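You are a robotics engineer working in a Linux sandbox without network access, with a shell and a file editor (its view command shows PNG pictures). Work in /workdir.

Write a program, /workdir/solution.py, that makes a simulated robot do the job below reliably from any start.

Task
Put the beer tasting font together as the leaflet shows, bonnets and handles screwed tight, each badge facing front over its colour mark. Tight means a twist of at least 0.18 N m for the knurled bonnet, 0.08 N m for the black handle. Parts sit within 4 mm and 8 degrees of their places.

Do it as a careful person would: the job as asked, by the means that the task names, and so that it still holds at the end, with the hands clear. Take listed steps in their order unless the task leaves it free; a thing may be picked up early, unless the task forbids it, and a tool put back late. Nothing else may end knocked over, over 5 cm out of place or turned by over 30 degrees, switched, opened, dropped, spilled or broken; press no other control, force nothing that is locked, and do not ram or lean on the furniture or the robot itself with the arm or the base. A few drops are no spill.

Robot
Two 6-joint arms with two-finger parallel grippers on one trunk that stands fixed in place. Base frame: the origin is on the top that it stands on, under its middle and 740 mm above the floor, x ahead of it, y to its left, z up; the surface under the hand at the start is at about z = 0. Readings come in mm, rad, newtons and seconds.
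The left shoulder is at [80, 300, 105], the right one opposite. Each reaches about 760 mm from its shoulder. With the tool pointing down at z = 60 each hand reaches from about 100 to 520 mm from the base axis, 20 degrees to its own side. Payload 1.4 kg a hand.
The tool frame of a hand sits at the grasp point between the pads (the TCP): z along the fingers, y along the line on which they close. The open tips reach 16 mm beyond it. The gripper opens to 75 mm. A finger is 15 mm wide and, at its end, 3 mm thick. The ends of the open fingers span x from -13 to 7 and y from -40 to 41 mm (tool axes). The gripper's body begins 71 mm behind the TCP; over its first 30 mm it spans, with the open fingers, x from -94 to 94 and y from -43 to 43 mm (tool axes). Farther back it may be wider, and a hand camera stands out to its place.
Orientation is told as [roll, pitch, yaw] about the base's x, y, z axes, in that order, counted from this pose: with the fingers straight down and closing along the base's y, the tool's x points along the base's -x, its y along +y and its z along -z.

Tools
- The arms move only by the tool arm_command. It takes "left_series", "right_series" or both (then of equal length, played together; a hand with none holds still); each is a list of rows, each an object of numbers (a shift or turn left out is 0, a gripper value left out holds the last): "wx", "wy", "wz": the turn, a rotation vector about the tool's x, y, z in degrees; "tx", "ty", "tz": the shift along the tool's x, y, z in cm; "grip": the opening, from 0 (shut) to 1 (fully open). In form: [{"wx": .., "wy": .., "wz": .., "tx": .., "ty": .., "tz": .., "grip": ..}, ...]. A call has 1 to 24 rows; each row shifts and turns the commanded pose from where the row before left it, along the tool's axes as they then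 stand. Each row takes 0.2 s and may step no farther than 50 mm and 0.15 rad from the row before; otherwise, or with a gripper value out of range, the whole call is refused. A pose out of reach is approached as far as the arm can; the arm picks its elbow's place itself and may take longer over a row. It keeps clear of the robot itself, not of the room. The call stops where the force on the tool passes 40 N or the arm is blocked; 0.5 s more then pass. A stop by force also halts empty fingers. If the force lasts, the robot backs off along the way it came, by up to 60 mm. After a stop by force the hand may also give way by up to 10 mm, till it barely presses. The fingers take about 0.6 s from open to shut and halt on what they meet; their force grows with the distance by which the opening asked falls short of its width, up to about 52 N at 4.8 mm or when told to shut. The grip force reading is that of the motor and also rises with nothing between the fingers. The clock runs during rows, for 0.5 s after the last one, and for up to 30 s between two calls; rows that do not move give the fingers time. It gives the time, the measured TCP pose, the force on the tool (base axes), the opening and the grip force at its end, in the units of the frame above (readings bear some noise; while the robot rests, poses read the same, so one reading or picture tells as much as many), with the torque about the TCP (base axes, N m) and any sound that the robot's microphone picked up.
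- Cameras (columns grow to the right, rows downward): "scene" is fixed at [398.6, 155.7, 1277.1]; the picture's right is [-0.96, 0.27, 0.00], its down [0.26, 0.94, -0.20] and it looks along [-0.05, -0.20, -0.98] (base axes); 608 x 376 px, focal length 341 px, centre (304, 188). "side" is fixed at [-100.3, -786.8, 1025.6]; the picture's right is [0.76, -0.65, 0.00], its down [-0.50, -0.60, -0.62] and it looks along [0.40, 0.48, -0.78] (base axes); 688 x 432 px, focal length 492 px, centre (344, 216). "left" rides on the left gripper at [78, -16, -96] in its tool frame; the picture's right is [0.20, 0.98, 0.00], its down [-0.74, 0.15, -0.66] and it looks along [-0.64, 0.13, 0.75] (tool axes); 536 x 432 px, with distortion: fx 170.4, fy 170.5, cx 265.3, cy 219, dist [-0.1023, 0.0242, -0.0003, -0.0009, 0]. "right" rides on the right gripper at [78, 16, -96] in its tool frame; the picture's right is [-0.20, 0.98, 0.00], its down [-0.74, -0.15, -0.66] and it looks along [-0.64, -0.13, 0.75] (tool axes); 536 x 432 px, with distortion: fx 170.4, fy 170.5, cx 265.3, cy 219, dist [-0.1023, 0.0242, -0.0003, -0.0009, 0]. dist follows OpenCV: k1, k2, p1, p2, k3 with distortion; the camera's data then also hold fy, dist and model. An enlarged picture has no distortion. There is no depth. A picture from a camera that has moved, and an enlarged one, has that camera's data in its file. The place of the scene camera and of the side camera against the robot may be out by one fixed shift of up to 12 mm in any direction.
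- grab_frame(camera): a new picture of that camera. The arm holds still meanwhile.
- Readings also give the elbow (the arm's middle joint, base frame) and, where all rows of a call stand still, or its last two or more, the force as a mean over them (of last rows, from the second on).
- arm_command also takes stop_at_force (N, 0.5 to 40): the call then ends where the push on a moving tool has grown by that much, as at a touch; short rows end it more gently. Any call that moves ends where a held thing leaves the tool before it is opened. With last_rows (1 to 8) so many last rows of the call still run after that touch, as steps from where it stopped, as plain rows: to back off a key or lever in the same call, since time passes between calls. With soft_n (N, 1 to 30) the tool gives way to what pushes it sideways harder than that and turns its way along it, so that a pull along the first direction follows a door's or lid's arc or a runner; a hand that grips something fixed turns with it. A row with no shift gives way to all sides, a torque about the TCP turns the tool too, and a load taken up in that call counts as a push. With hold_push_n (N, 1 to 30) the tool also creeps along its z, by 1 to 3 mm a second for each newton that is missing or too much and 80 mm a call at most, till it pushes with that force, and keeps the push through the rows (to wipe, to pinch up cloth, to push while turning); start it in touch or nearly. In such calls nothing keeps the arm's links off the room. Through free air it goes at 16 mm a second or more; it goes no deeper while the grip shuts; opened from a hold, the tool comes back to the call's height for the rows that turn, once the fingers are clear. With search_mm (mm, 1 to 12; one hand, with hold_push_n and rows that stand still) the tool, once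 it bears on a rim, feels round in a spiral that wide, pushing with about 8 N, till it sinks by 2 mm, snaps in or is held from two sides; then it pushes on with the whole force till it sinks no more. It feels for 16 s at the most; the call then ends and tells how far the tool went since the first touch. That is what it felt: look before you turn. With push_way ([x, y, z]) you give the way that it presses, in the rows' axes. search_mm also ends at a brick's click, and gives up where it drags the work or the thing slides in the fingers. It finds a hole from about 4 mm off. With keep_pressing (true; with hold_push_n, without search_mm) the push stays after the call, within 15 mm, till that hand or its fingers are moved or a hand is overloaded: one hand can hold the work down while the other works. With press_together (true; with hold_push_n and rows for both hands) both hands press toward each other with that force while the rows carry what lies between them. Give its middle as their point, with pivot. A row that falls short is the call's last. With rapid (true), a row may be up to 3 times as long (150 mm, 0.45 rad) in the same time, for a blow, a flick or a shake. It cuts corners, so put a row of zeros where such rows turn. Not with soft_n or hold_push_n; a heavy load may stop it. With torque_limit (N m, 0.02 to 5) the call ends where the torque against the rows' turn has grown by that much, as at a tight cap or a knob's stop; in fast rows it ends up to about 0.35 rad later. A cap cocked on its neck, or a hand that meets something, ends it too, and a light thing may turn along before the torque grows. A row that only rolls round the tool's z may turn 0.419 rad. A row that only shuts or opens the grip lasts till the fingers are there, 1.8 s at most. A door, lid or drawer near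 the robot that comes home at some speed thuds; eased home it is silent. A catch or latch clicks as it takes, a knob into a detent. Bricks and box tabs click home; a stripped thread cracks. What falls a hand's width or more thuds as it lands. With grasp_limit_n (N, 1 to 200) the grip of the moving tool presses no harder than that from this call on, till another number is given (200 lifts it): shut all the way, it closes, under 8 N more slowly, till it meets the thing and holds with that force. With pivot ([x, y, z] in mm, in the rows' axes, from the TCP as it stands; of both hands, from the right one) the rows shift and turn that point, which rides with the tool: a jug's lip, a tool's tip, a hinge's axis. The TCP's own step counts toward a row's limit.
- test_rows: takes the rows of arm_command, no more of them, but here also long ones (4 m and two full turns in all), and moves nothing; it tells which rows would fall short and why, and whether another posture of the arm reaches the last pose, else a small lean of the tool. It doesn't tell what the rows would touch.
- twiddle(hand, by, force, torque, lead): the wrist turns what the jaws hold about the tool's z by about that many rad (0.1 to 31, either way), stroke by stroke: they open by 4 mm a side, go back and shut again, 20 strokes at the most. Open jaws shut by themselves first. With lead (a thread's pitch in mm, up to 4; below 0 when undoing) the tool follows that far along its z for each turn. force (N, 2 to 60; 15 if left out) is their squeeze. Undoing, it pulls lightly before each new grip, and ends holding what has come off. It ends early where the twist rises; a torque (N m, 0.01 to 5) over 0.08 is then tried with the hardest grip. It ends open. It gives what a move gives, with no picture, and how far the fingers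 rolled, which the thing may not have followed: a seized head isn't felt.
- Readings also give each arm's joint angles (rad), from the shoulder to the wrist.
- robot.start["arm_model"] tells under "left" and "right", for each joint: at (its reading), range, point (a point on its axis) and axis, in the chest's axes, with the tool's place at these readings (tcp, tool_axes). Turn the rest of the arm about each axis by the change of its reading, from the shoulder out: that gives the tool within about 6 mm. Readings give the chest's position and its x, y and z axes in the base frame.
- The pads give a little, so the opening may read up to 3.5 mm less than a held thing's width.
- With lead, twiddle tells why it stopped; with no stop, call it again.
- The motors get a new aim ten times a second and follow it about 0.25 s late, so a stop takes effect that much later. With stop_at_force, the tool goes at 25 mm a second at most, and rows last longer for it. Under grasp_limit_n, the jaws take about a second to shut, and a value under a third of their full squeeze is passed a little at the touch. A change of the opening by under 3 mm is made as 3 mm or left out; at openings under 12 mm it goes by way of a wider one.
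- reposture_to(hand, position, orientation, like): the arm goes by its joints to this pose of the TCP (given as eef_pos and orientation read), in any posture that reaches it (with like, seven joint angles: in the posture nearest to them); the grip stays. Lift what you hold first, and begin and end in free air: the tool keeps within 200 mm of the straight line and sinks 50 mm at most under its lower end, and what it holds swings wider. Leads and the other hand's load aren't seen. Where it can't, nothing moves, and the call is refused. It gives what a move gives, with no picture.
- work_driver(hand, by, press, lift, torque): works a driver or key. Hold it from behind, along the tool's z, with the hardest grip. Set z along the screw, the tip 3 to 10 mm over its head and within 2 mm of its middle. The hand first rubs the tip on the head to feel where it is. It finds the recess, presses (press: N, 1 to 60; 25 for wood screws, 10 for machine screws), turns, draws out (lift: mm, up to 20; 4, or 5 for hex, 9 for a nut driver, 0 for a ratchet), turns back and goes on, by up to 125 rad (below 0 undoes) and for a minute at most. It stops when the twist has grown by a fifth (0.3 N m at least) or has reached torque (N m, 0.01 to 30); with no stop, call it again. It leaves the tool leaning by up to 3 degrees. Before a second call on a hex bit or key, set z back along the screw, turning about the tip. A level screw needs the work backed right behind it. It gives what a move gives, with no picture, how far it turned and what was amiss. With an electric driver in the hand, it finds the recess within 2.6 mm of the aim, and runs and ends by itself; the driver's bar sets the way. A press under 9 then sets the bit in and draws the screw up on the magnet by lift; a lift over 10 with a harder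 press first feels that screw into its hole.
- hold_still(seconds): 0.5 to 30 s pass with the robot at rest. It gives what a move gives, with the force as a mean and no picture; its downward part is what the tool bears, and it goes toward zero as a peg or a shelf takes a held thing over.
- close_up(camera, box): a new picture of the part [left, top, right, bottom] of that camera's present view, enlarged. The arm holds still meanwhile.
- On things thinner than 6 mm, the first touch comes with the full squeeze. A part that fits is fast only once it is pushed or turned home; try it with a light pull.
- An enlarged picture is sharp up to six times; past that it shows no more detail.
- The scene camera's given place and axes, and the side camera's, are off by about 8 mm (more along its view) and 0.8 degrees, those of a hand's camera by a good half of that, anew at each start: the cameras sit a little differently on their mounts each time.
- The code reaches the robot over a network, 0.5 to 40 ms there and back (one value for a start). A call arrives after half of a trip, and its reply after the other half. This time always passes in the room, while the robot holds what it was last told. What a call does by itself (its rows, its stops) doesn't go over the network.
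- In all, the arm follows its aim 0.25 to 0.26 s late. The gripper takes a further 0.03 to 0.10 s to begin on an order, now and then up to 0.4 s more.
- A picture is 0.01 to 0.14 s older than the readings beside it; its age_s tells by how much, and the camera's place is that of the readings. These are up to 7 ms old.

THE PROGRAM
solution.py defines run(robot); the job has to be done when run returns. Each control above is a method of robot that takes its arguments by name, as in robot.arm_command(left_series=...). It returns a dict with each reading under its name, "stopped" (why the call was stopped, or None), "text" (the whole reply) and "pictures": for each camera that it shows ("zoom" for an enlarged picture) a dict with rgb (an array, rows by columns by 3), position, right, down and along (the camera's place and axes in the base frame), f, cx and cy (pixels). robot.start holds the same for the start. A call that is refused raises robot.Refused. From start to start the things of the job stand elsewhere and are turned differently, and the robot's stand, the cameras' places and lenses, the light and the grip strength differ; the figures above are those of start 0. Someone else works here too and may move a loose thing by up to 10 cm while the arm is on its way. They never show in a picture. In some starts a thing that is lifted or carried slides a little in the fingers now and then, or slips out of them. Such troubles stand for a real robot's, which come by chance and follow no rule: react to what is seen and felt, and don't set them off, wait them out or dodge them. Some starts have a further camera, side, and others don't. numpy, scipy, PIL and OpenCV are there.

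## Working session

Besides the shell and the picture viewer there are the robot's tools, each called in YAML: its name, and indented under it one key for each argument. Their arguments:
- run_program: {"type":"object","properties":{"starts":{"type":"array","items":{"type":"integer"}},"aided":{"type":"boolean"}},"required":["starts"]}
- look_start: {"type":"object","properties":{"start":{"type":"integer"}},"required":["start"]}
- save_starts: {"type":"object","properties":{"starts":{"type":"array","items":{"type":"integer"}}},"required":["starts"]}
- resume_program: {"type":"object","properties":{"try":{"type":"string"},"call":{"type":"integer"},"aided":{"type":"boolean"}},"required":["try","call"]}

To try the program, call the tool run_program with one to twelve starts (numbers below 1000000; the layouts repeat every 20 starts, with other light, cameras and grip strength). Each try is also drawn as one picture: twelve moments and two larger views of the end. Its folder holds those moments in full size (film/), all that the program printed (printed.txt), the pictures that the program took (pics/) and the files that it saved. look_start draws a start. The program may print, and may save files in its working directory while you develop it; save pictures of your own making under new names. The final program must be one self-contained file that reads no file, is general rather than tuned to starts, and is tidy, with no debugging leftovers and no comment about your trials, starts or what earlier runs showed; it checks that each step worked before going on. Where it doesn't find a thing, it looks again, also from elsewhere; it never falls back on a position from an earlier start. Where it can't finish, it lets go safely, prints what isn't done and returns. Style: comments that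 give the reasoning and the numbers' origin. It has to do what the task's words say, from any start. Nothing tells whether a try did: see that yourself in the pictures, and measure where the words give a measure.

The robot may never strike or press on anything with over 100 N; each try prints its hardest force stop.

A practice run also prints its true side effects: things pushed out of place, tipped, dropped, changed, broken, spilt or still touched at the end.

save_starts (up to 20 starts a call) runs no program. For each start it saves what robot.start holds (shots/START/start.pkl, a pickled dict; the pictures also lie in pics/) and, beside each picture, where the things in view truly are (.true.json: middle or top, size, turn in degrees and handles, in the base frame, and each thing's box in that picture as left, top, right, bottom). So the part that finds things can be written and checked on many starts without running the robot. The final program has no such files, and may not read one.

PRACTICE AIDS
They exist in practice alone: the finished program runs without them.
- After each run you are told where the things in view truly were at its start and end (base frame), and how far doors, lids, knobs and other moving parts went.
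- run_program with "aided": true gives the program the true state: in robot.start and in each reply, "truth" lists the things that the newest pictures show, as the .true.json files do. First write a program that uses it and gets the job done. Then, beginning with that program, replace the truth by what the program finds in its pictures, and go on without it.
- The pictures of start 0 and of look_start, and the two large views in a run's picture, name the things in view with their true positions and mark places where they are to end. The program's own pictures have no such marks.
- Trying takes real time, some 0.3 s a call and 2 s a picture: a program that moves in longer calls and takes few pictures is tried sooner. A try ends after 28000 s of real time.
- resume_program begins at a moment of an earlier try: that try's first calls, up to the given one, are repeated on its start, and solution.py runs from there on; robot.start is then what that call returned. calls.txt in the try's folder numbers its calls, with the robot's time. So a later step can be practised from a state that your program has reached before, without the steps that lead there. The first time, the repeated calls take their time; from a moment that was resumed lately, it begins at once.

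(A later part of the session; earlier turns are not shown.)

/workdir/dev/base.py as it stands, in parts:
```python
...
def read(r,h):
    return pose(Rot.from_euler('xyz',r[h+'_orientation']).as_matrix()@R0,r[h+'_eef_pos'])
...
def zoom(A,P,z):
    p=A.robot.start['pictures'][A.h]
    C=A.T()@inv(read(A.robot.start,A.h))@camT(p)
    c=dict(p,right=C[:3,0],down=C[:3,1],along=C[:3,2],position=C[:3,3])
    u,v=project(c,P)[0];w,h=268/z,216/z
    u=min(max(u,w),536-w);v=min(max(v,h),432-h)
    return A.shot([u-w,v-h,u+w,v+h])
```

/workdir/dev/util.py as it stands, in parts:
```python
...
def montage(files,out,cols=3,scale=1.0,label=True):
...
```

```bash
cd /workdir; cat dev/eng.py dev/fit.py
```

```text
# ---------------------------------------------------------------- edge fitting
DARK=(-1/3,-1/3,-1/3); WARM=(1.,0.,-1.); WHITE=(0.,0.,1.); ANY=(0.,0.,0.)
RED=(1.,0.,0.); BLUE=(0.,0.,1.); YELLOW=(.6,.6,0.)
def unit(v):
    v=np.asarray(v,float); return v/np.linalg.norm(v,axis=-1,keepdims=True)
def apply(T,P): return np.asarray(P,float)@T[:3,:3].T+T[:3,3]
def across(u):
    a=unit(np.cross(u,[0,1,0] if abs(u[1])<.9 else [1,0,0])); return a,np.cross(u,a)
def stops(length,gap,n=None):
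    n=n or int(np.clip(length/gap,1,120)); return (np.arange(n)+.5)/n
class Box:
    def __init__(s,lo,hi,look=ANY,weight=1.,only=None):
        s.lo,s.hi,s.look,s.weight,s.only=np.array(lo,float),np.array(hi,float),look,weight,only
    def edges(s,eye,gap):
        I=np.eye(3);k=0
        for a in range(3):
            b,c=(a+1)%3,(a+2)%3
            for sb in (-1,1):
                for sc in (-1,1):
                    k+=1
                    n1,n2=sb*I[b],sc*I[c]
                    if s.only is not None and not any(n@s.only>.5 for n in (n1,n2)): continue
                    p=s.lo.copy();p[b]=(s.hi if sb>0 else s.lo)[b];p[c]=(s.hi if sc>0 else s.lo)[c]
                    L=s.hi[a]-s.lo[a]
                    P=p+np.outer(stops(L,gap(p+I[a]*L/2,k),gap.n(k))*L,I[a])
                    if s.only is not None: n1,n2=(n1,n2) if n1@s.only>.5 else (n2,n1); yield k,P,I[a],n2,np.where((eye-P)@n1>0,1,0)
                    else: yield k,P,I[a],n1+n2,((eye-P)@n1>0).astype(int)+((eye-P)@n2>0)
    def hides(s,eye,D):
        with np.errstate(divide='ignore',invalid='ignore'):
            a,b=(s.lo-eye)/D,(s.hi-eye)/D
        t0,t1=np.minimum(a,b).max(1),np.maximum(a,b).min(1)
        return (t0<t1)&(t0<1)&(t1>0)
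class Rod:
    def __init__(s,a,b,r0,r1=None,look=ANY,weight=1.,rims=(1,1),sides=True,solid=True):
        s.a,s.b=np.array(a,float),np.array(b,float);s.L=np.linalg.norm(s.b-s.a);s.u=(s.b-s.a)/s.L
        s.r0,s.r1=r0,r0 if r1 is None else r1;s.look,s.weight,s.rims,s.sides,s.solid=look,weight,rims,sides,solid
    def edges(s,eye,gap):
        e1,e2=across(s.u);slope=(s.r1-s.r0)/s.L
        for k,(c,r,sg) in enumerate(((s.a,s.r0,-1),(s.b,s.r1,1))):
            if not s.rims[k]: continue
            t=stops(2*np.pi*r,gap(c,k),gap.n(k))*2*np.pi;rad=np.outer(np.cos(t),e1)+np.outer(np.sin(t),e2);P=c+r*rad
            cap=(eye-P)@s.u*sg>0;side=((eye-P)*(rad-slope*s.u)).sum(1)>0
            if s.rims[k]==2: yield k,P,np.cross(s.u,rad),rad,cap.astype(int)
            else: yield k,P,np.cross(s.u,rad),rad+sg*s.u*(1+abs(slope)),cap.astype(int)+side
        d=eye-s.a;h=d@s.u;d=d-h*s.u;n=np.linalg.norm(d);c=(s.r0+slope*h)/max(n,1e-6)
        if s.sides and abs(c)<1:
            for k,sg in ((2,-1),(3,1)):
                rad=c*d/n+sg*math.sqrt(1-c*c)*np.cross(s.u,d/n);t=stops(s.L,gap((s.a+s.b)/2,k),gap.n(k))*s.L
                yield k,s.a+s.r0*rad+np.outer(t,s.u+slope*rad),unit(s.u+slope*rad),rad,np.ones(len(t),int)
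    def hides(s,eye,D):
        if not s.solid: return np.zeros(len(D),bool)
        o=eye-s.a;oh,dh=o@s.u,D@s.u;op,dp=o-oh*s.u,D-np.outer(dh,s.u);slope=(s.r1-s.r0)/s.L
        dh=np.where(np.abs(dh)<1e-9,1e-9,dh);a,b=-oh/dh,(s.L-oh)/dh
        t0,t1=np.maximum(np.minimum(a,b),0),np.minimum(np.maximum(a,b),1)
        r=s.r0+slope*oh-.3;A=(dp*dp).sum(1)-(slope*dh)**2;B=dp@op-r*slope*dh;C=op@op-r*r
        t=np.clip(-B/np.where(np.abs(A)<1e-9,1e-9,A),t0,t1)
        return (t0<t1)&(np.min([(A*x+2*B)*x+C for x in (t0,t,t1)],0)<0)
class Ball:
    def __init__(s,c,r,look=ANY,weight=1.): s.c,s.r,s.look,s.weight=np.array(c,float),r,look,weight
    def edges(s,eye,gap):
        d=eye-s.c;n=np.linalg.norm(d);u=d/n;e1,e2=across(u);k=min(s.r/n,.99)
        t=stops(2*np.pi*s.r,gap(s.c,0),gap.n(0))*2*np.pi;rad=np.outer(np.cos(t),e1)+np.outer(np.sin(t),e2)
        yield 0,s.c+s.r*(k*u+math.sqrt(1-k*k)*rad),np.cross(u,rad),rad,np.ones(len(t),int)
    def hides(s,eye,D):
        t=np.clip(D@(s.c-eye)/(D*D).sum(1),0,1);return np.linalg.norm(eye+t[:,None]*D-s.c,axis=1)<s.r-.3
class Gap:
    def __init__(s,eye,f,px,counts,i): s.eye,s.f,s.px,s.counts,s.i=eye,f,px,counts,i
    def __call__(s,p,k): return s.px*np.linalg.norm(p-s.eye)/s.f
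    def n(s,k): return None if s.counts is None else s.counts.get((s.i,k))
def to_px(c,Q):
    z=np.maximum(Q[...,2],1e-3);x,y=Q[...,0]/z,Q[...,1]/z
    if c.get('dist') is not None:
        k1,k2,p1,p2,k3=c['dist'];r2=np.minimum(x*x+y*y,6.);g=1+r2*(k1+r2*(k2+r2*k3))
        x,y=x*g+2*p1*x*y+p2*(r2+2*x*x),y*g+p1*(r2+2*y*y)+2*p2*x*y
    return np.stack([c['cx']+c['f']*x+OFF,c['cy']+c.get('fy',c['f'])*y+OFF],-1)
OFF=-0.5
def raw_edges(solids,eye,f,px=5,counts=None):
    out=[];cnt={}
    for i,s in enumerate(solids):
        if not s.weight: continue
        for k,P,t,o,faces in s.edges(eye,Gap(eye,f,px,counts,i)):
            n=len(P);cnt[i,k]=n;look=np.where((faces==1)[:,None],s.look,0.)
            out.append(np.column_stack([P,np.broadcast_to(t,(n,3)),np.broadcast_to(o,(n,3)),look,np.where(faces==1,s.weight,np.where(faces==2,.5*s.weight,0)),np.full(n,i)]))
    return np.concatenate(out),cnt
def visible(E,solids,c,T,mask=None,pad=3):
    eye=inv(T)[:3,3];Q=apply(T,E[:,:3]);uv=to_px(c,Q);h,w=c['rgb'].shape[:2]
    ok=(E[:,12]>0)&(Q[:,2]>15)&(uv[:,0]>pad)&(uv[:,0]<w-1-pad)&(uv[:,1]>pad)&(uv[:,1]<h-1-pad)&(np.hypot(Q[:,0],Q[:,1])<2.4*Q[:,2])
    if mask is not None:
        i=np.flatnonzero(ok);ok[i]=mask[uv[i,1].astype(int),uv[i,0].astype(int)]==0
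    i=np.flatnonzero(ok);D=E[i,:3]-eye;D*=1-.6/np.linalg.norm(D,axis=1,keepdims=True)
    for k,s in enumerate(solids):
        ok[i[s.hides(eye,D)&(E[i,13]!=k)]]=False
    return ok
def normals(E,c,T):
    uv=to_px(c,apply(T,E[:,:3]));t=to_px(c,apply(T,E[:,:3]+.2*E[:,3:6]))-uv;t=unit(t+1e-9)
    n=np.stack([-t[:,1],t[:,0]],1);o=to_px(c,apply(T,E[:,:3]+.2*E[:,6:9]))-uv
    return uv,n*np.where((n*o).sum(1)>0,-1,1)[:,None],t
def profiles(img,uv,n,t,look,reach,step):
    d=np.arange(-reach-2*step,reach+2.5*step,step)
    prof=0
    for a in (-1.3,0,1.3):
        X=(uv[:,None]+d[None,:,None]*n[:,None]+a*max(step,1)*t[:,None]).astype(np.float32)
        prof=prof+cv2.remap(img,X[...,0],X[...,1],cv2.INTER_LINEAR,borderMode=cv2.BORDER_REPLICATE)/3
    g=(prof[:,2:]-prof[:,:-2])/(2*step)
    s=np.where(np.any(look!=0,1)[:,None],(g*look[:,None]).sum(2),np.linalg.norm(g,axis=2)/1.7)
    return d[1:-1],s,prof[:,1:-1].mean(2)
def candidates(img,uv,n,t,look,reach,step=.5,keep=3):
    d,s,level=profiles(img,uv,n,t,look,reach,step)
    a,b,c=s[:,:-2],s[:,1:-1],s[:,2:]
    power=np.where((b>=a)&(b>c),b/(level[:,1:-1]+30),0)
    off=d[1:-1]+step*.5*(a-c)/np.minimum(a-2*b+c,-1e-6)
    best=np.argsort(-power,1)[:,:keep]
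    return np.take_along_axis(off,best,1),np.take_along_axis(power,best,1)
def smooth(c,sig):
    key=('blur',sig)
    if key not in c: c[key]=cv2.GaussianBlur(c['rgb'].astype(np.float32),(0,0),sig)
    return c[key]
def twist(x): return pose(Rot.from_rotvec(x[3:]).as_matrix(),x[:3])
def overlay(c,solids,T,mask=None,scale=2,px=4):
    E,_=raw_edges(solids,inv(T)[:3,3],c['f'],px);E=E[visible(E,solids,c,T,mask)]
    im=cv2.resize(c['rgb'],None,fx=scale,fy=scale,interpolation=cv2.INTER_CUBIC)
    for (u,v),e in zip(to_px(c,apply(T,E[:,:3])),E):
        cv2.circle(im,(int(((u+.5)*scale-.5)*16),int(((v+.5)*scale-.5)*16)),12,(0,255,0) if np.any(e[9:12]) else (255,0,255),-1,cv2.LINE_AA,4)
    return im
FINGER=np.array([[7,0,16.5],[-6,0,16.5],[7,3.5,16.5],[-6,3.5,16.5],[9,0,-66],[11,27,-48],[11,27,-70],[-48,0,-45],[-48,25,-48],[-85,0,-64],[-85,27,-70]],float)
BODY=np.array([[x,y,z] for x in (-90,14) for y in (-50,50) for z in (-66,-105)],float)
def hand_mask(c,M,width,grow=2.5):
    """M: camera in the tool frame"""
    m=np.zeros(c['rgb'].shape[:2],np.uint8);Ti=inv(M)
    for P in (FINGER+[0,width/2,0],FINGER*[1,-1,1]-[0,width/2,0],BODY):
        cv2.fillConvexPoly(m,cv2.convexHull(to_px(c,apply(Ti,P)).astype(np.int32)),1)
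    k=int(grow*c['f']/125)*2+1
    m=cv2.dilate(m,cv2.getStructuringElement(cv2.MORPH_ELLIPSE,(k,k)))
    low=to_px(c,apply(Ti,np.array([[14,-70,-66],[14,70,-66.]])))
    cv2.fillConvexPoly(m,np.array([low[0],low[1],low[1]+[0,2000],low[0]+[0,2000]],np.int32),1)
    return m
class Line:
    def __init__(s,a,b,out,look=ANY,weight=1.): s.a,s.b,s.out,s.look,s.weight=np.array(a,float),np.array(b,float),np.array(out,float),look,weight
    def edges(s,eye,gap):
        t=stops(np.linalg.norm(s.b-s.a),gap((s.a+s.b)/2,0),gap.n(0))
        yield 0,s.a+np.outer(t,s.b-s.a),unit(s.b-s.a),s.out,np.ones(len(t),int)
    def hides(s,eye,D): return np.zeros(len(D),bool)
def pixel_jacobian(c,T,P,n,B):
    """pixels along n per mm / rad of a twist in frame B (given in the thing's axes)"""
    Q=apply(T,P);uv=to_px(c,Q);TB=T@B
    G=np.stack([((to_px(c,Q+.01*e)-uv)*n).sum(1)/.01 for e in TB[:3,:3].T],1)
    return np.hstack([G,np.cross(apply(inv(B),P),G)])
def fit(pics,solids,W0,sigma,reaches,B=np.eye(4),x0=None,px=5,others=()):
    x=np.zeros(6) if x0 is None else np.array(x0,float);prior=np.diag(1/np.square(sigma));Bi=inv(B);E={}
    for step,reach in enumerate(reaches):
        W=W0@B@twist(x)@Bi;rows=[]
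        for k,c in enumerate(pics):
            T=inv(c['C'])@W
            if step in (0,len(reaches)//2):
                e=raw_edges(solids,inv(T)[:3,3],c['f'],px)[0];e=e[visible(e,solids,c,T,c.get('mask'))]
                D=apply(W,e[:,:3])-c['C'][:3,3]
                for s in others:
                    keep=~s.hides(c['C'][:3,3],D);e,D=e[keep],D[keep]
                E[k]=e
            e=E[k]
            if len(e)<3: continue
            uv,n,t=normals(e,c,T);rc=max(1.5,reach*c['f']/1000)
            off,pw=candidates(smooth(c,round(max(.7,rc/8),1)),uv,n,t,e[:,9:12],rc,step=max(.5,rc/16))
            rows.append((pixel_jacobian(c,T,e[:,:3],n,B),off,pw,e[:,12],np.full(len(e),rc),e[:,13]))
        if not rows: return dict(W=W,x=x,score=0,n=0,cov=np.linalg.inv(prior),hits=0)
        J,off,pw,w0,rc,ids=[np.concatenate(a) for a in zip(*rows)];d=np.zeros(6);i=np.arange(len(J))
        for it in range(6):
            s=rc*(.6 if it<2 else .3);r=off-(J@d)[:,None]
            b=(np.minimum(pw,.12)*np.exp(-.5*(r/s[:,None])**2)).argmax(1);r=r[i,b]
            good=np.clip((pw[i,b]-.008)/.04,0,1);w=good*w0/(1+(r/s)**2)**2/(4*s*s)
            H=J.T@(J*w[:,None])+prior;d=np.linalg.solve(H,J.T@(off[i,b]*w)-prior@x)
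        X=twist(x)@twist(d);x=np.r_[X[:3,3],rv(X[:3,:3])]
    hit=np.clip((pw[i,b]-.008)/.02,0,1)*np.exp(-.5*(r/np.maximum(.7,rc/3))**2)
    return dict(W=W0@B@twist(x)@Bi,x=x,score=hit@w0/w0.sum(),hits=hit@w0,n=len(J),cov=np.linalg.inv(H),hit=hit,ids=ids,w=w0)
def gradients(c,sig):
    key=('grad',sig)
    if key not in c:
        im=smooth(c,sig);k=sig/(im.mean(2,keepdims=True)+30)
        c[key]=np.stack([np.gradient(im,axis=1)*k,np.gradient(im,axis=0)*k],2)
    return c[key]
def sweep(c,solids,W0,X,B=np.eye(4),sig=1.5,px=8,top=4,apart=None):
    T=inv(c['C'])@W0;e=raw_edges(solids,inv(T)[:3,3],c['f'],px)[0];e=e[visible(e,solids,c,T,c.get('mask'))]
    if len(e)<5: return []
    if len(e)>400: e=e[np.linspace(0,len(e)-1,400).astype(int)]
    _,n,_=normals(e,c,T);G=gradients(c,sig);h,w=G.shape[:2];P=apply(inv(B),e[:,:3]);TB=T@B;signed=np.any(e[:,9:12]!=0,1);score=[]
    for k in range(0,len(X),1000):
        x=X[k:k+1000];Q=np.einsum('hij,nj->hni',Rot.from_rotvec(x[:,3:]).as_matrix(),P)+x[:,None,:3]
        U=to_px(c,apply(TB,Q)).round().astype(int);u,v=U[...,0].clip(0,w-1),U[...,1].clip(0,h-1)
        g=np.einsum('hnij,ni->hnj',G[v,u],n)
        s=np.where(signed,(g*e[:,9:12]).sum(2),.5*np.abs(g.mean(2)))
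        score.append((np.clip(s,-.03,.1)*(u==U[...,0])*(v==U[...,1]))@e[:,12])
    score=np.concatenate(score);out=[]
    for _ in range(top):
        k=score.argmax();out.append(X[k]);score[(np.abs(X-X[k])<=apart).all(1)]=-1e9
    return out
def grid(*axes):
    return np.stack(np.meshgrid(*[np.arange(-int(a[0]/a[1]),int(a[0]/a[1])+1)*a[1] if a else [0.] for a in axes],indexing='ij'),-1).reshape(-1,len(axes)).astype(float)
```

```bash
cd /workdir; cat dev/fontm.py dev/coll.py dev/util.py dev/pre.py
```

```text
FP=dict(px0=-199,px1=45,py=147,pz=4, fx0=-88.5,fx1=-83,fz=12,fy0=135.5,fy1=141,fxe=-138, colr=25,flr=38,flz=8,barz=160,barr=25,bary=128,
        sx=7.5,sy=14.3,sz0=184,sz1=203,my=12,mz0=189,mz1=200.5,pitch=95,tx=-91,tz=187,tr=10.9,tbz=175,tbr=13.2,tb0=150,bore=7.5,shr=10,shz=160,nutr=15,nutx=-33,
        FX=443,FY=-145,FA=.3, ax=105,ay0=-62,ay1=62,az=10,bx=98,by0=-57,by1=-32,bz=22,AX=432,AY=100,AA=4,
        hx=105,hy0=-62,hy1=62,HX=338,HY=-400,HA=1,kx=8,ky=14,kz=24,ky0=-28,hy=45,
        wr=10.5,wz0=18,wz1=23,wi=4.7,pinr=4,ballr=7,ballz=33,pinz=75,piny=-45,bor=15.5,boz=26,boi=5,boy=44.3,
        her=8.5,hez=22,hr0=8.5,hr1=13,hz1=80,bdr=29,bdz=57,bdt=3.5)
def font_model(p):
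    g=type('o',(),p)
    S=[Box((g.px0,-g.py,0),(g.px1,g.py,g.pz),ANY,.5,only=np.array([0,0,1.])),
       Box((g.fx0,-g.fy1,g.pz),(g.fx1,g.fy1,g.fz),DARK)]
    for s in (-1,1): S.append(Box((g.fxe,min(s*g.fy0,s*g.fy1),g.pz),(g.fx0,max(s*g.fy0,s*g.fy1),g.fz),DARK))
    S+=[Rod((0,0,g.flz+8),(0,0,g.barz),g.colr,look=WARM,rims=(0,0)),Rod((0,0,g.pz),(0,0,g.flz),g.flr,look=WARM,rims=(1,1),sides=False,weight=.5),
        Rod((0,-g.bary,g.barz),(0,g.bary,g.barz),g.barr,look=WARM,rims=(0,0))]
    for k,col in ((1,YELLOW),(0,BLUE),(-1,RED)):
        y=k*g.pitch
        S+=[Box((-g.sx,y-g.sy,g.sz0),(g.sx,y+g.sy,g.sz1),DARK),Box((-g.sx-.3,y-g.my,g.mz0),(-g.sx,y+g.my,g.mz1),col,only=np.array([-1.,0,0])),
            Rod((g.tx,y,g.tbz),(g.tx,y,g.tz),g.tr,rims=(0,1)),Rod((g.tx,y,g.tb0),(g.tx,y,g.tbz),g.tbr,rims=(0,0)),
            Rod((g.tx,y,g.shz),(g.nutx,y,g.shz),g.shr,rims=(0,0),weight=.5),Rod((g.nutx,y,g.shz),(-15,y,g.shz),g.nutr,weight=0),
            Rod((g.tx-22,y,100),(g.tx-17,y,160),9,weight=0)]
    return S
def parts_model(p,skip=()):
    g=type('o',(),p)
    S=[Box((-g.ax,g.ay0,0),(g.ax,g.ay1,g.az),WARM),Box((-g.bx,g.by0,g.az),(g.bx,g.by1,g.bz),ANY)]
    for k in (-1,0,1):
        x=75*k
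        S+=[Rod((x,0,g.wz0),(x,0,g.wz1),g.wr,look=WHITE),Rod((x,0,g.wz1-.1),(x,0,g.wz1),g.wi,look=ANY,rims=(0,2),sides=False,solid=False,weight=.5),
            Ball((x,g.piny,g.ballz),g.ballr),Rod((x,g.piny,g.ballz),(x,g.piny,g.pinz),g.pinr,rims=(0,0))]
        if k not in skip: S+=[Rod((x,g.boy,g.az),(x,g.boy,g.boz),g.bor,rims=(0,1),sides=False),Rod((x,g.boy,g.boz-.1),(x,g.boy,g.boz),g.boi,look=DARK,rims=(0,2),sides=False,solid=False)]
    return S
def hb_model(p):
    g=type('o',(),p)
    S=[Box((-g.hx,g.hy0,0),(g.hx,g.hy1,g.az),WARM)]
    for k,col in ((-1,(1,-.5,-.5)),(0,(.5,.5,-1)),(1,(-1,0,1))):
        x=75*k
        S+=[Box((x-g.kx,g.ky0-g.ky,g.az),(x+g.kx,g.ky0+g.ky,g.kz),ANY),Rod((x,g.hy,g.hez),(x,g.hy,g.hz1),g.hr0,g.hr1,look=DARK,rims=(1,0)),Rod((x,g.hy,g.az),(x,g.hy,g.hez),g.her,rims=(1,0),weight=.5),
            Rod((x-g.bdt,g.ky0,g.bdz),(x+g.bdt,g.ky0,g.bdz),g.bdr,look=ANY)]
    return S
class Placed:
    def __init__(s,solid,T): s.s,s.T,s.Ti,s.look,s.weight=solid,T,inv(T),solid.look,solid.weight
    def edges(s,eye,gap):
        e=apply(s.Ti,eye);g=Gap(e,gap.f,gap.px,gap.counts,gap.i);R=s.T[:3,:3].T
        for k,P,t,o,f in s.s.edges(e,g): yield k,apply(s.T,P),t@R,o@R,f
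    def hides(s,eye,D): return s.s.hides(apply(s.Ti,eye),D@s.T[:3,:3])
def flat(x,y,a): return pose(rz(math.radians(a)),[x,y,0])
def world0(p):
    return ([Placed(s,flat(p['FX'],p['FY'],p['FA'])) for s in font_model(p)]+[Placed(s,flat(p['AX'],p['AY'],p['AA'])) for s in parts_model(p,(0,))]
            +[Placed(s,flat(p['HX'],p['HY'],p['HA'])) for s in hb_model(p)])
GP=dict(x1=7,t1=2.2,x2=8,t2=5.7,z2=-11.4,x3=10,t3=20,xb0=-5,yb0=0,xb1=-42,yb1=1.,xa=10,ya=2.5,ya0=0,zt=16)
def finger_model(p,width,ycam):
    g=type('o',(),p);S=[];w=width/2
    for s in (-1,1):
        def P(x,y,z): return (x,s*(w+y),z)
        def mid(a,b,t): return np.array(a)*(1-t)+np.array(b)*t
        a,b,c=P(g.x1,g.t1,15),P(g.x2,g.t2,g.z2),P(g.x3,g.t3,-48)
        inner=s*ycam<w-5;outer=s*ycam>w+5;near=s*ycam>w-5
        S+=[Line(mid(a,b,.05),mid(a,b,.92),(0,s,0),DARK,1.*(not near)),Line(mid(b,c,.08),c,(0,s,0),DARK,1.),
            Line(P(g.xb0,g.yb0,14),P(g.xb1,g.yb1,-38),(0,-s,0),DARK,1.*(inner and width>10)),
            Line(P(g.x1,g.ya0,14),P(g.xa,g.ya,-48),(0,-s,0),DARK,1.*(outer and width>10))]
        S+=[Line(P(g.x1,y,g.zt),P(g.x1,y+.3,g.zt),(0,0,1),DARK,2.) for y in (.6,1.1)]
    return S
def sdf(s,P):
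    if isinstance(s,Placed): return sdf(s.s,apply(s.Ti,P))
    if isinstance(s,Box):
        d=np.maximum(s.lo-P,P-s.hi);return np.linalg.norm(np.maximum(d,0),axis=1)+np.minimum(d.max(1),0)
    if isinstance(s,Ball): return np.linalg.norm(P-s.c,axis=1)-s.r
    h=(P-s.a)@s.u;r=np.linalg.norm(P-s.a-np.outer(h,s.u),axis=1)-(s.r0+(s.r1-s.r0)*np.clip(h/s.L,0,1));h=np.maximum(-h,h-s.L)
    return np.hypot(np.maximum(r,0),np.maximum(h,0))+np.minimum(np.maximum(r,h),0)
def hand_points(width):
    P=[]
    for z in (16,8,0,-10,-20,-30,-40,-50,-60,-68):
        x0=np.interp(-z,[-16,40,52,64],[-6,-48,-58,-88]);x1=np.interp(-z,[-16,68],[7,13]);t=np.interp(-z,[-16,16,50],[3.3,7.5,26])
        for x in np.linspace(x0,x1,int((x1-x0)/12)+2):
            for y in (0,t): P+=[(x,s*(width/2+y),z,0) for s in (-1,1)]
    P+=[(x,y,-85,15) for x in np.linspace(-75,0,5) for y in (-35,0,35)]
    P+=[(-44,0,z,r) for z,r in ((-115,32),(-140,32),(-166,40),(-200,45),(-240,45))]
    P+=[(90,0,-108,32),(55,0,-120,22),(20,0,-132,22)]
    return np.array(P,float)
def clearance(T,width,solids):
    H=hand_points(width);P=apply(T,H[:,:3])
    return min([(sdf(s,P)-H[:,3]).min() for s in solids]+[(P[:,2]-H[:,3]).min()])
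def lerp(A,B,t): return pose(A[:3,:3]@Rot.from_rotvec(t*rv(A[:3,:3].T@B[:3,:3])).as_matrix(),A[:3,3]*(1-t)+B[:3,3]*t)
import json, numpy as np, cv2, glob, os
from PIL import Image
def load(path):
    path=path.replace('.png','').replace('.json','')
    c=json.load(open(path+'.json'))
    for k in ('position','right','down','along'): c[k]=np.array(c[k],float)
    c['rgb']=np.array(Image.open(path+'.png').convert('RGB'))
    return c
def ray(c,u,v):
    if 'dist' in c and c['dist'] is not None:
        K=np.array([[c['f'],0,c['cx']],[0,c.get('fy',c['f']),c['cy']],[0,0,1]])
        x,y=cv2.undistortPointsIter(np.array([[[u,v]]],float),K,np.array(c['dist'],float),None,None,(3,50,1e-9))[0,0]
    else: x,y=(u-c['cx'])/c['f'],(v-c['cy'])/c.get('fy',c['f'])
    d=c['right']*x+c['down']*y+c['along']; return d/np.linalg.norm(d)
def tri(obs):
    A=np.zeros((3,3));b=np.zeros(3)
    for c,u,v in obs:
        d=ray(c,u,v);M=np.eye(3)-np.outer(d,d);A+=M;b+=M@c['position']
    p=np.linalg.solve(A,b)
    return p,[np.linalg.norm(np.cross(p-c['position'],ray(c,u,v))) for c,u,v in obs]
def onz(c,u,v,z):
    d=ray(c,u,v);return c['position']+d*(z-c['position'][2])/d[2]
def montage(files,out,cols=3,scale=1.0,label=True):
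    ims=[(Image.open(f).convert('RGB') if isinstance(f,str) else Image.fromarray(f)) for f in files]
    w=int(max(i.width for i in ims)*scale);h=int(max(i.height for i in ims)*scale)
    W=Image.new('RGB',(w*cols,h*((len(ims)+cols-1)//cols)))
    from PIL import ImageDraw
    for k,i in enumerate(ims):
        if scale!=1: i=i.resize((int(i.width*scale),int(i.height*scale)),Image.LANCZOS)
        if label and isinstance(files[k],str): ImageDraw.Draw(i).text((2,2),os.path.basename(files[k]),fill=(255,255,0))
        W.paste(i,((k%cols)*w,(k//cols)*h))
    W.save(out)
import sys; sys.path.insert(0,'/workdir/dev')
for f in ('base','eng','fontm','fit','coll','ba'): exec(open(f'/workdir/dev/{f}.py').read())
from util import *
```

```bash
cd /workdir; for f in ba t2 t3 t4 e5; do echo "#### $f"; cat dev/$f.py; done; ls runs; ls runs/008_start0 | head -20; ls pics start0 start0/pics
```

```text
#### ba
from scipy.optimize import least_squares
def sig(s):
    if hasattr(s,'T'): return sig(s.s)+tuple(s.T.ravel())
    return tuple(np.concatenate([np.ravel(v).astype(float) for k,v in sorted(s.__dict__.items()) if k in('lo','hi','a','b','r0','r1','c','r','pts')]))
def jac_pose(c,T,P,n):
    Q=apply(T,P);uv=to_px(c,Q)
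    G=np.stack([((to_px(c,Q+.01*e)-uv)*n).sum(1)/.01 for e in np.eye(3)],1)
    return uv,G,np.hstack([G,np.cross(Q,G)])
def ba(views,model,P,free,sched=(12,8,5,3,2,2,1.5),psig=3.,fixed_poses=(),verbose=True,px=5):
    P=dict(P);P0=dict(P);nv=len(views);N=6*nv+len(free)
    for reach in sched:
        S=model(P);sg=[sig(s) for s in S];Sp=[model({**P,k:P[k]+.05}) for k in free]
        ch=[[i for i,s in enumerate(sp) if s.weight and sig(s)!=sg[i]] for sp in Sp]
        data=[]
        for vi,v in enumerate(views):
            for c,m in zip(v['pics'],v['masks']):
                T=v['T'];eye=inv(T)[:3,3];E,cnt=raw_edges(S,eye,c['f'],px);ok=visible(E,S,c,T,m)
                if ok.sum()<3: continue
                e=E[ok];uv,n,t=normals(e,c,T);rc=reach*max(1,c['f']/400)
                off,pw=candidates(smooth(c,max(.7,rc/8)),uv,n,t,e[:,9:12],rc)
                uv,G,Jp=jac_pose(c,T,e[:,:3],n);J=np.zeros((len(e),N));J[:,6*vi:6*vi+6]=Jp
                for a,sp in enumerate(Sp):
                    D=np.zeros((len(E),3))
                    for i in ch[a]:
                        rows=E[:,13]==i
                        if not ok[rows].any(): continue
                        X=np.concatenate([p for _,p,*_ in sp[i].edges(eye,Gap(eye,c['f'],px,cnt,i))])
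                        if len(X)==rows.sum(): D[rows]=(X-E[rows,:3])/.05
                    J[:,6*nv+a]=((D[ok]@T[:3,:3].T)*G).sum(1)
                data.append((J,off,pw,e[:,12],rc))
        x=np.zeros(N)
        for it in range(8):
            H=np.zeros((N,N));g=np.zeros(N);allr=[]
            for J,off,pw,w0,rc in data:
                s=rc*(.6 if it<3 else .3);d=off-(J@x)[:,None]
                sc=np.minimum(pw,.12)*np.exp(-.5*(d/s)**2);b=sc.argmax(1);i=np.arange(len(b))
                r=d[i,b];w1=np.clip((pw[i,b]-.01)/.05,0,1)*w0;w=w1/(1+(r/s)**2)**2
                H+=J.T@(J*w[:,None]);g+=J.T@(off[i,b]*w);allr.append((r,w1))
            for a,k in enumerate(free):
                H[6*nv+a,6*nv+a]+=4/psig**2;g[6*nv+a]-=(P[k]-P0[k])/psig**2*4
            H[np.arange(N),np.arange(N)]+=np.r_[np.tile([.02]*3+[300]*3,nv),np.zeros(len(free))]
            for vi in fixed_poses: H[6*vi:6*vi+6,6*vi:6*vi+6]+=np.eye(6)*1e12
            x=np.linalg.solve(H,g)
        for vi,v in enumerate(views): v['T']=twist(x[6*vi:6*vi+6])@v['T']
        for a,k in enumerate(free): P[k]+=x[6*nv+a]
    if verbose:
        print(reach,' '.join(f"{np.median(np.abs(r[w>.4])):.2f}" if (w>.4).any() else '-' for r,w in allr))
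        sd=np.sqrt(np.diag(np.linalg.inv(H)))[6*nv:]*2
        print(' '.join(f"{k}={P[k]:.2f}"+(f"({s:.1f})" if s>.45 else '') for k,s in zip(free,sd)))
    return P
def pnp(T,obs):
    def f(x): return np.concatenate([to_px(c,apply(twist(x*[1,1,1,.005,.005,.005])@T,np.array(P,float)))-uv for c,P,uv in obs]+[x*.05])
    r=least_squares(f,np.zeros(6));print('pnp',np.abs(r.fun).max());return twist(r.x*[1,1,1,.005,.005,.005])@T
def mount0(c): return inv(c['T'])@camT(c)
#### t2
exec(open('dev/pre.py').read())
logs=[pickle.load(open(f,'rb')) for f in sorted(glob.glob('runs/005*/log.pkl'))]
def coarse(pics,M):
    best=[]
    G=np.stack(np.meshgrid(*[np.arange(-12,12.1,1.)]*3),-1).reshape(-1,3);sc=np.zeros(len(G));T=inv(M)
    for c in pics:
        S=finger_model(GP,c['width'],M[1,3]);E,_=raw_edges(S,M[:3,3],c['f'],12);uv,n,t=normals(E,c,T)
        g=np.log(smooth(c,2.5).mean(2)+10);gy,gx=np.gradient(g)
        U=to_px(c,apply(T,E[None,:,:3]-G[:,None])).round().astype(int);x=U[...,0].clip(0,535);y=U[...,1].clip(0,431)
        sc+=(np.clip(-(gx[y,x]*n[:,0]+gy[y,x]*n[:,1]),-.02,.06)*E[:,12]).sum(1)
    return pose(np.eye(3),G[sc.argmax()])@M
V=[]
for L in logs:
    for k in (1,):
        pics=L[k:k+4];M0=mount0(pics[0]);M=coarse(pics,M0);print(M[:3,3])
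        V.append(dict(pics=pics,T=inv(M),M0=M0))
P=dict(GP);free=[k for k in GP if k not in('x1','zt')];nv=len(V)
for reach in (6,4,3,2,1.5,1.5):
    rows=[]
    for vi,v in enumerate(V):
        T=v['T'];eye=inv(T)[:3,3]
        for c in v['pics']:
            S=finger_model(P,c['width'],eye[1]);E,cnt=raw_edges(S,eye,c['f'],4);ok=visible(E,S,c,T);e=E[ok];uv,n,t=normals(e,c,T)
            off,pw=candidates(smooth(c,.8),uv,n,t,e[:,9:12],reach);uv,G,Jp=jac_pose(c,T,e[:,:3],n);J=np.zeros((len(e),6*nv+len(free)));J[:,6*vi:6*vi+6]=Jp
            for a,k in enumerate(free):
                D=(raw_edges(finger_model({**P,k:P[k]+.01},c['width'],eye[1]),eye,c['f'],4,cnt)[0]-E)[ok,:3]/.01;J[:,6*nv+a]=((D@T[:3,:3].T)*G).sum(1)
            rows.append((J,off[:,0],np.clip((pw[:,0]-.02)/.05,0,1)*e[:,12],np.full(len(e),vi),e[:,13]))
    J,o,w0,vv,ss=[np.concatenate(a) for a in zip(*rows)];x=np.zeros(J.shape[1])
    for it in range(5):
        w=w0/(1+((o-J@x)/(reach/3))**2)**2/.3**2/4;H=J.T@(J*w[:,None]);g=J.T@(o*w)
        for vi,v in enumerate(V):
            d=rv(v['T'][:3,:3]@v['M0'][:3,:3]);k=np.arange(3)+6*vi+3;H[k,k]+=1/.006**2;g[k]-=d/.006**2
        H+=np.eye(len(H))*.01;x=np.linalg.solve(H,g)
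    for vi,v in enumerate(V): v['T']=twist(x[6*vi:6*vi+6])@v['T']
    for a,k in enumerate(free): P[k]+=x[6*nv+a]
r=o-J@x;sd=np.sqrt(np.diag(np.linalg.inv(H)))
print(' '.join(f"{k}={P[k]:.2f}({s:.2f})" for k,s in zip(free,sd[6*nv:])))
print([round(np.median(np.abs(r[(ss==s)&(w0>.5)])),2) for s in np.unique(ss)])
for v in V: M=inv(v['T']);print(M[:3,3],np.degrees(rv(M[:3,:3]@v['M0'][:3,:3].T)))
montage([overlay(V[k]['pics'][j],finger_model(P,V[k]['pics'][j]['width'],inv(V[k]['T'])[1,3]),V[k]['T'],scale=1) for k,j in ((1,0),(2,2),(5,3))],'pics/m1.png',3)
#### t3
exec(open('dev/pre.py').read())
P,_,_=pickle.load(open('dev/font3.pkl','rb'))
GP.update(t1=3.34,x2=9.58,t2=7.16,z2=-15.94,x3=11.6,t3=19.45,xb0=-6.17,yb0=-.31,xb1=-50.5,yb1=2.22,xa=15.3,ya=2.42,ya0=-.75)
def calib(pics):
    M0=mount0(pics[0]);T=inv(M0)
    G=grid((13,1),(10,1),(13,1));sc=np.zeros(len(G))
    for c in pics:
        S=finger_model(GP,c['width'],M0[1,3]);E,_=raw_edges(S,M0[:3,3],c['f'],12);uv,n,t=normals(E,c,T)
        g=np.log(smooth(c,2.5).mean(2)+10);gy,gx=np.gradient(g)
        U=to_px(c,apply(T,E[None,:,:3]-G[:,None])).round().astype(int);x=U[...,0].clip(0,535);y=U[...,1].clip(0,431)
        sc+=(np.clip(-(gx[y,x]*n[:,0]+gy[y,x]*n[:,1]),-.02,.06)*E[:,12]).sum(1)
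    return pose(np.eye(3),G[sc.argmax()])@M0
out={}
F=flat(445,-150,0.3);S=[Placed(s,F) for s in font_model(P)]
for d in sorted(glob.glob('runs/008*')):
    L=pickle.load(open(d+'/log.pkl','rb'))
    for h in BASE:
        M=calib([c for c in L if c['hand']==h and c.get('cal')]);V=[c for c in L if c['hand']==h and 'n' in c];res=[];t0=time.time()
        for a,b in zip(V[::2],V[1::2]):
            for c in (a,b): c['C']=c['T']@M;c['mask']=hand_mask(c,M,c['width'])
            B=a['C'];st=math.radians(1)
            xs=sweep(a,S,np.eye(4),grid(0,0,0,(8*st,st),(8*st,st),(6*st,2*st)),B,sig=2,apart=2.5*st,top=3)
            fs=[fit([a],S,np.eye(4),[15]*3+[.1]*3,(50,35,20,12),B,x) for x in xs]
            f=max(fs,key=lambda f:f['hits']);f=fit([a,b],S,np.eye(4),[15]*3+[.1]*3,(12,8,5,4),B,f['x'])
            Tt=inv(f['W'])@a['T'];res.append((a['q'],a['T'],Tt,f['score'],f['n']))
            for c in (a,b):
                for k in [k for k in c if isinstance(k,tuple)]: del c[k]
        out[d,h]=(M,res);print(d,h,M[:3,3],round(time.time()-t0),' '.join(f"{r[3]:.2f}" for r in res))
pickle.dump(out,open('dev/fix1.pkl','wb'))
for k in list(out)[:2]:
    for q,T,Tt,s,n in out[k][1][:12]: print(q,Tt[:3,3]-T[:3,3],np.degrees(rv(Tt[:3,:3]@T[:3,:3].T)),round(s,2))
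#### t4
exec(open('dev/pre.py').read())
out=pickle.load(open('dev/fix1.pkl','rb'))
def frames(h,q):
    R=rz(q[0]);p=BASE[h].copy();ax=[(p,R[:,2])];p=p+R@[20,0,0];ax.append((p,R[:,1]))
    R=R@ry(q[1]);p=p+R@[0,0,264];ax.append((p,R[:,1]))
    R=R@ry(q[2]);p=p+R@[-60,0,245];ax.append((p,R[:,1]))
    R=R@ry(q[3]);p=p+R@[0,0,74];ax.append((p,R[:,0]))
    R=R@rx(q[4]);ax.append((p,R[:,2]));R=R@rz(q[5]);return ax,pose(R,p+R@[44,0,166.3])
def grav(h,q):
    ax,T=frames(h,q);ms=[(1,(ax[1][0]+ax[2][0])/2,1.2),(2,(ax[2][0]+ax[3][0])/2,.9),(3,ax[4][0],.45),(4,ax[4][0]+ax[5][1]*35,.4),(5,apply(T,[-40,0,-90]),.65)]
    return np.array([sum(np.cross(c-ax[j][0],[0,0,-9.81e-3*m])@ax[j][1] for k,c,m in ms if k>=j) for j in range(6)])
np.set_printoptions(precision=2)
for k in list(out)[:3]:
    h=k[1];print(k)
    for q,T,Tt,s,n in out[k][1][:13]:
        q0=ik(h,T);print(q0,grav(h,q0),np.degrees(ik(h,Tt)-q0), np.abs(q0-q).max().round(3))
#### e5
def run(robot):
    L=Arm(robot,'left');R=Arm(robot,'right');rng=np.random.default_rng(1)
    P=dict(FP,colr=27,barr=27,barz=164,tz=192,sz1=209,FX=447,FY=-151)
    S=world0(P)+[Rod((0,0,0),(0,0,700),60),Box((520,200,0),(800,700,350)),Box((520,-800,0),(800,-330,350)),Box((250,200,0),(480,450,25))]
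    park={'left':tool([230,330,170],-10,20),'right':tool([230,-400,180],10,20)}
    R.go(park['right'])
    for A,s in ((L,1),(R,-1)):
        A.go(tool([180,s*300,170],0,15),tool([150,s*100,110],-s*75,0),rest=1)
        for g in (1,0.6,0.25,0):
            A.send([dict(grip=g),{}])
            zoom(A,(A.T()@[0,0,-15,1])[:3],2.6);A.log[-1]['cal']=1
        A.send([dict(grip=1)]);A.go(tool([200,s*100,200],-s*45,30))
        n=0;t=0
        while n<22 and t<20000:
            t+=1
            p=rng.uniform([180,-330 if s<0 else -260,60],[440,50 if s<0 else 150,300]);T=tool(p,rng.uniform(-75,75),rng.uniform(5,75),rng.uniform(-10,10) if n%3 else 0)
            if margin(A.h,T)<.08: continue
            c=T@[78,-16*s,-96,1];d=unit(np.array([400,-151,130])-c[:3])
            if d@(T[:3,:3]@unit([-.42,0,.9]))<.8 or np.linalg.norm(np.array([400,-151,130])-c[:3])>380: continue
            if not all(margin(A.h,X)>.05 and clearance(X,75,S)>28 for X in [lerp(A.cmd,T,k) for k in np.linspace(.08,1,12)]): continue
            A.go(T,rest=1);n+=1
            A.shot();A.log[-1]['cmd']=T;zoom(A,[400,-151,130],2.2);A.log[-1]['n']=A.log[-2]['n']=n
        print(n,t)
        A.go(pose(A.cmd[:3,:3],A.cmd[:3,3]+[-40,0,40]),tool([200,s*200,260],-s*20,50),park[A.h])
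    pickle.dump(L.log+R.log,open('log.pkl','wb'))
002_start0
003_start0
004_start0
005_start0
005_start1
005_start2
005_start3
005_start4
005_start6
006_start0
007_start0
008_start0
008_start20
008_start40
008_start60
calls.txt
film
film.png
log.pkl
pics
printed.txt
solution.py
pics:
m1.png
m2.png
m_scene.png

start0:
pics

start0/pics:
000_left.json
000_left.png
000_right.json
000_right.png
000_scene.json
000_scene.png
000_side.json
000_side.png
```

View /workdir/start0/pics/000_side.png

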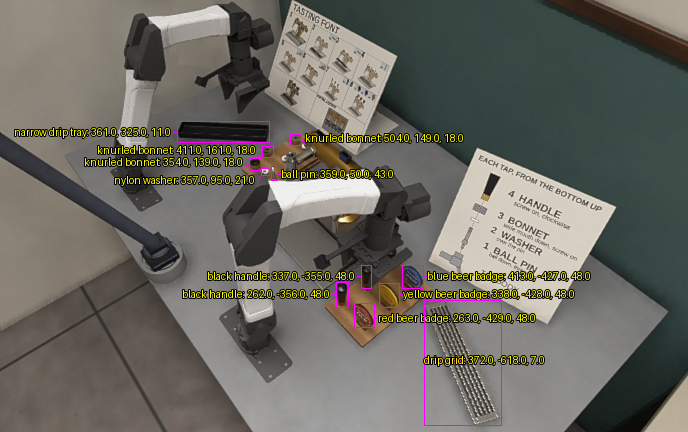

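```bash
cd /workdir; ls runs/00[2-7]_start0/pics | head -80 | tr '\n' ' '; cat runs/008_start0/calls.txt | head -12
```

```text
runs/002_start0/pics: 000_left.json 000_left.png 000_right.json 000_right.png 000_scene.json 000_scene.png 000_side.json 000_side.png 001_zoom.json 001_zoom.png 002_zoom.json 002_zoom.png 003_zoom.json 003_zoom.png 004_zoom.json 004_zoom.png 005_zoom.json 005_zoom.png 006_zoom.json 006_zoom.png 007_zoom.json 007_zoom.png 008_zoom.json 008_zoom.png 009_zoom.json 009_zoom.png 010_zoom.json 010_zoom.png  runs/003_start0/pics: 000_left.json 000_left.png 000_right.json 000_right.png 000_scene.json 000_scene.png 000_side.json 000_side.png 057_left.json 057_left.png 058_zoom.json 058_zoom.png  runs/004_start0/pics: 000_left.json 000_left.png 000_right.json 000_right.png 000_scene.json 000_scene.png 000_side.json 000_side.png 003_right.json 003_right.png 004_zoom.json 004_zoom.png 006_right.json 006_right.png 007_zoom.json 007_zoom.png 008_zoom.json 008_zoom.png 009_zoom.json 009_zoom.png 010_zoom.json 010_zoom.png 013_right.json 013_right.png 014_zoom.json 014_zoom.png 016_right.json 016_right.png 017_zoom.json 017_zoom.png 020_right.json 020_right.png 021_zoom.json 021_zoom.png 025_left.json 1 1.2 s arm_command
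2 5.1 s arm_command
3 6.0 s arm_command
4 6.0 s close_up
5 7.2 s arm_command
6 7.2 s close_up
7 8.5 s arm_command
8 8.6 s close_up
9 9.7 s arm_command
10 9.7 s close_up
11 10.8 s arm_command
12 12.6 s arm_command
```

```bash
cd /workdir; ls runs/004_start0/pics/*.png runs/006_start0/pics/*.png runs/007_start0/pics/*.png | sed 's/.*runs.//;s/_start0.pics//' | tr '\n' ' '; python -c "
exec(open('dev/pre.py').read())
f=sorted(glob.glob('runs/004_start0/pics/*zoom.png'))
montage(f[:12],'pics/m1.png',4,0.7)"
```

```text
004/000_left.png 004/000_right.png 004/000_scene.png 004/000_side.png 004/003_right.png 004/004_zoom.png 004/006_right.png 004/007_zoom.png 004/008_zoom.png 004/009_zoom.png 004/010_zoom.png 004/013_right.png 004/014_zoom.png 004/016_right.png 004/017_zoom.png 004/020_right.png 004/021_zoom.png 004/025_left.png 004/026_zoom.png 004/027_zoom.png 004/028_zoom.png 004/029_zoom.png 004/031_left.png 004/032_zoom.png 004/033_zoom.png 004/036_left.png 004/037_zoom.png 006/000_left.png 006/000_right.png 006/000_scene.png 006/000_side.png 006/005_zoom.png 006/006_zoom.png 006/008_zoom.png 006/009_zoom.png 006/011_zoom.png 006/012_zoom.png 006/015_zoom.png 006/016_zoom.png 007/000_left.png 007/000_right.png 007/000_scene.png 007/000_side.png 007/005_zoom.png 007/006_zoom.png 007/008_zoom.png 007/009_zoom.png 007/012_zoom.png 007/013_zoom.png 007/015_zoom.png 007/016_zoom.png 
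```

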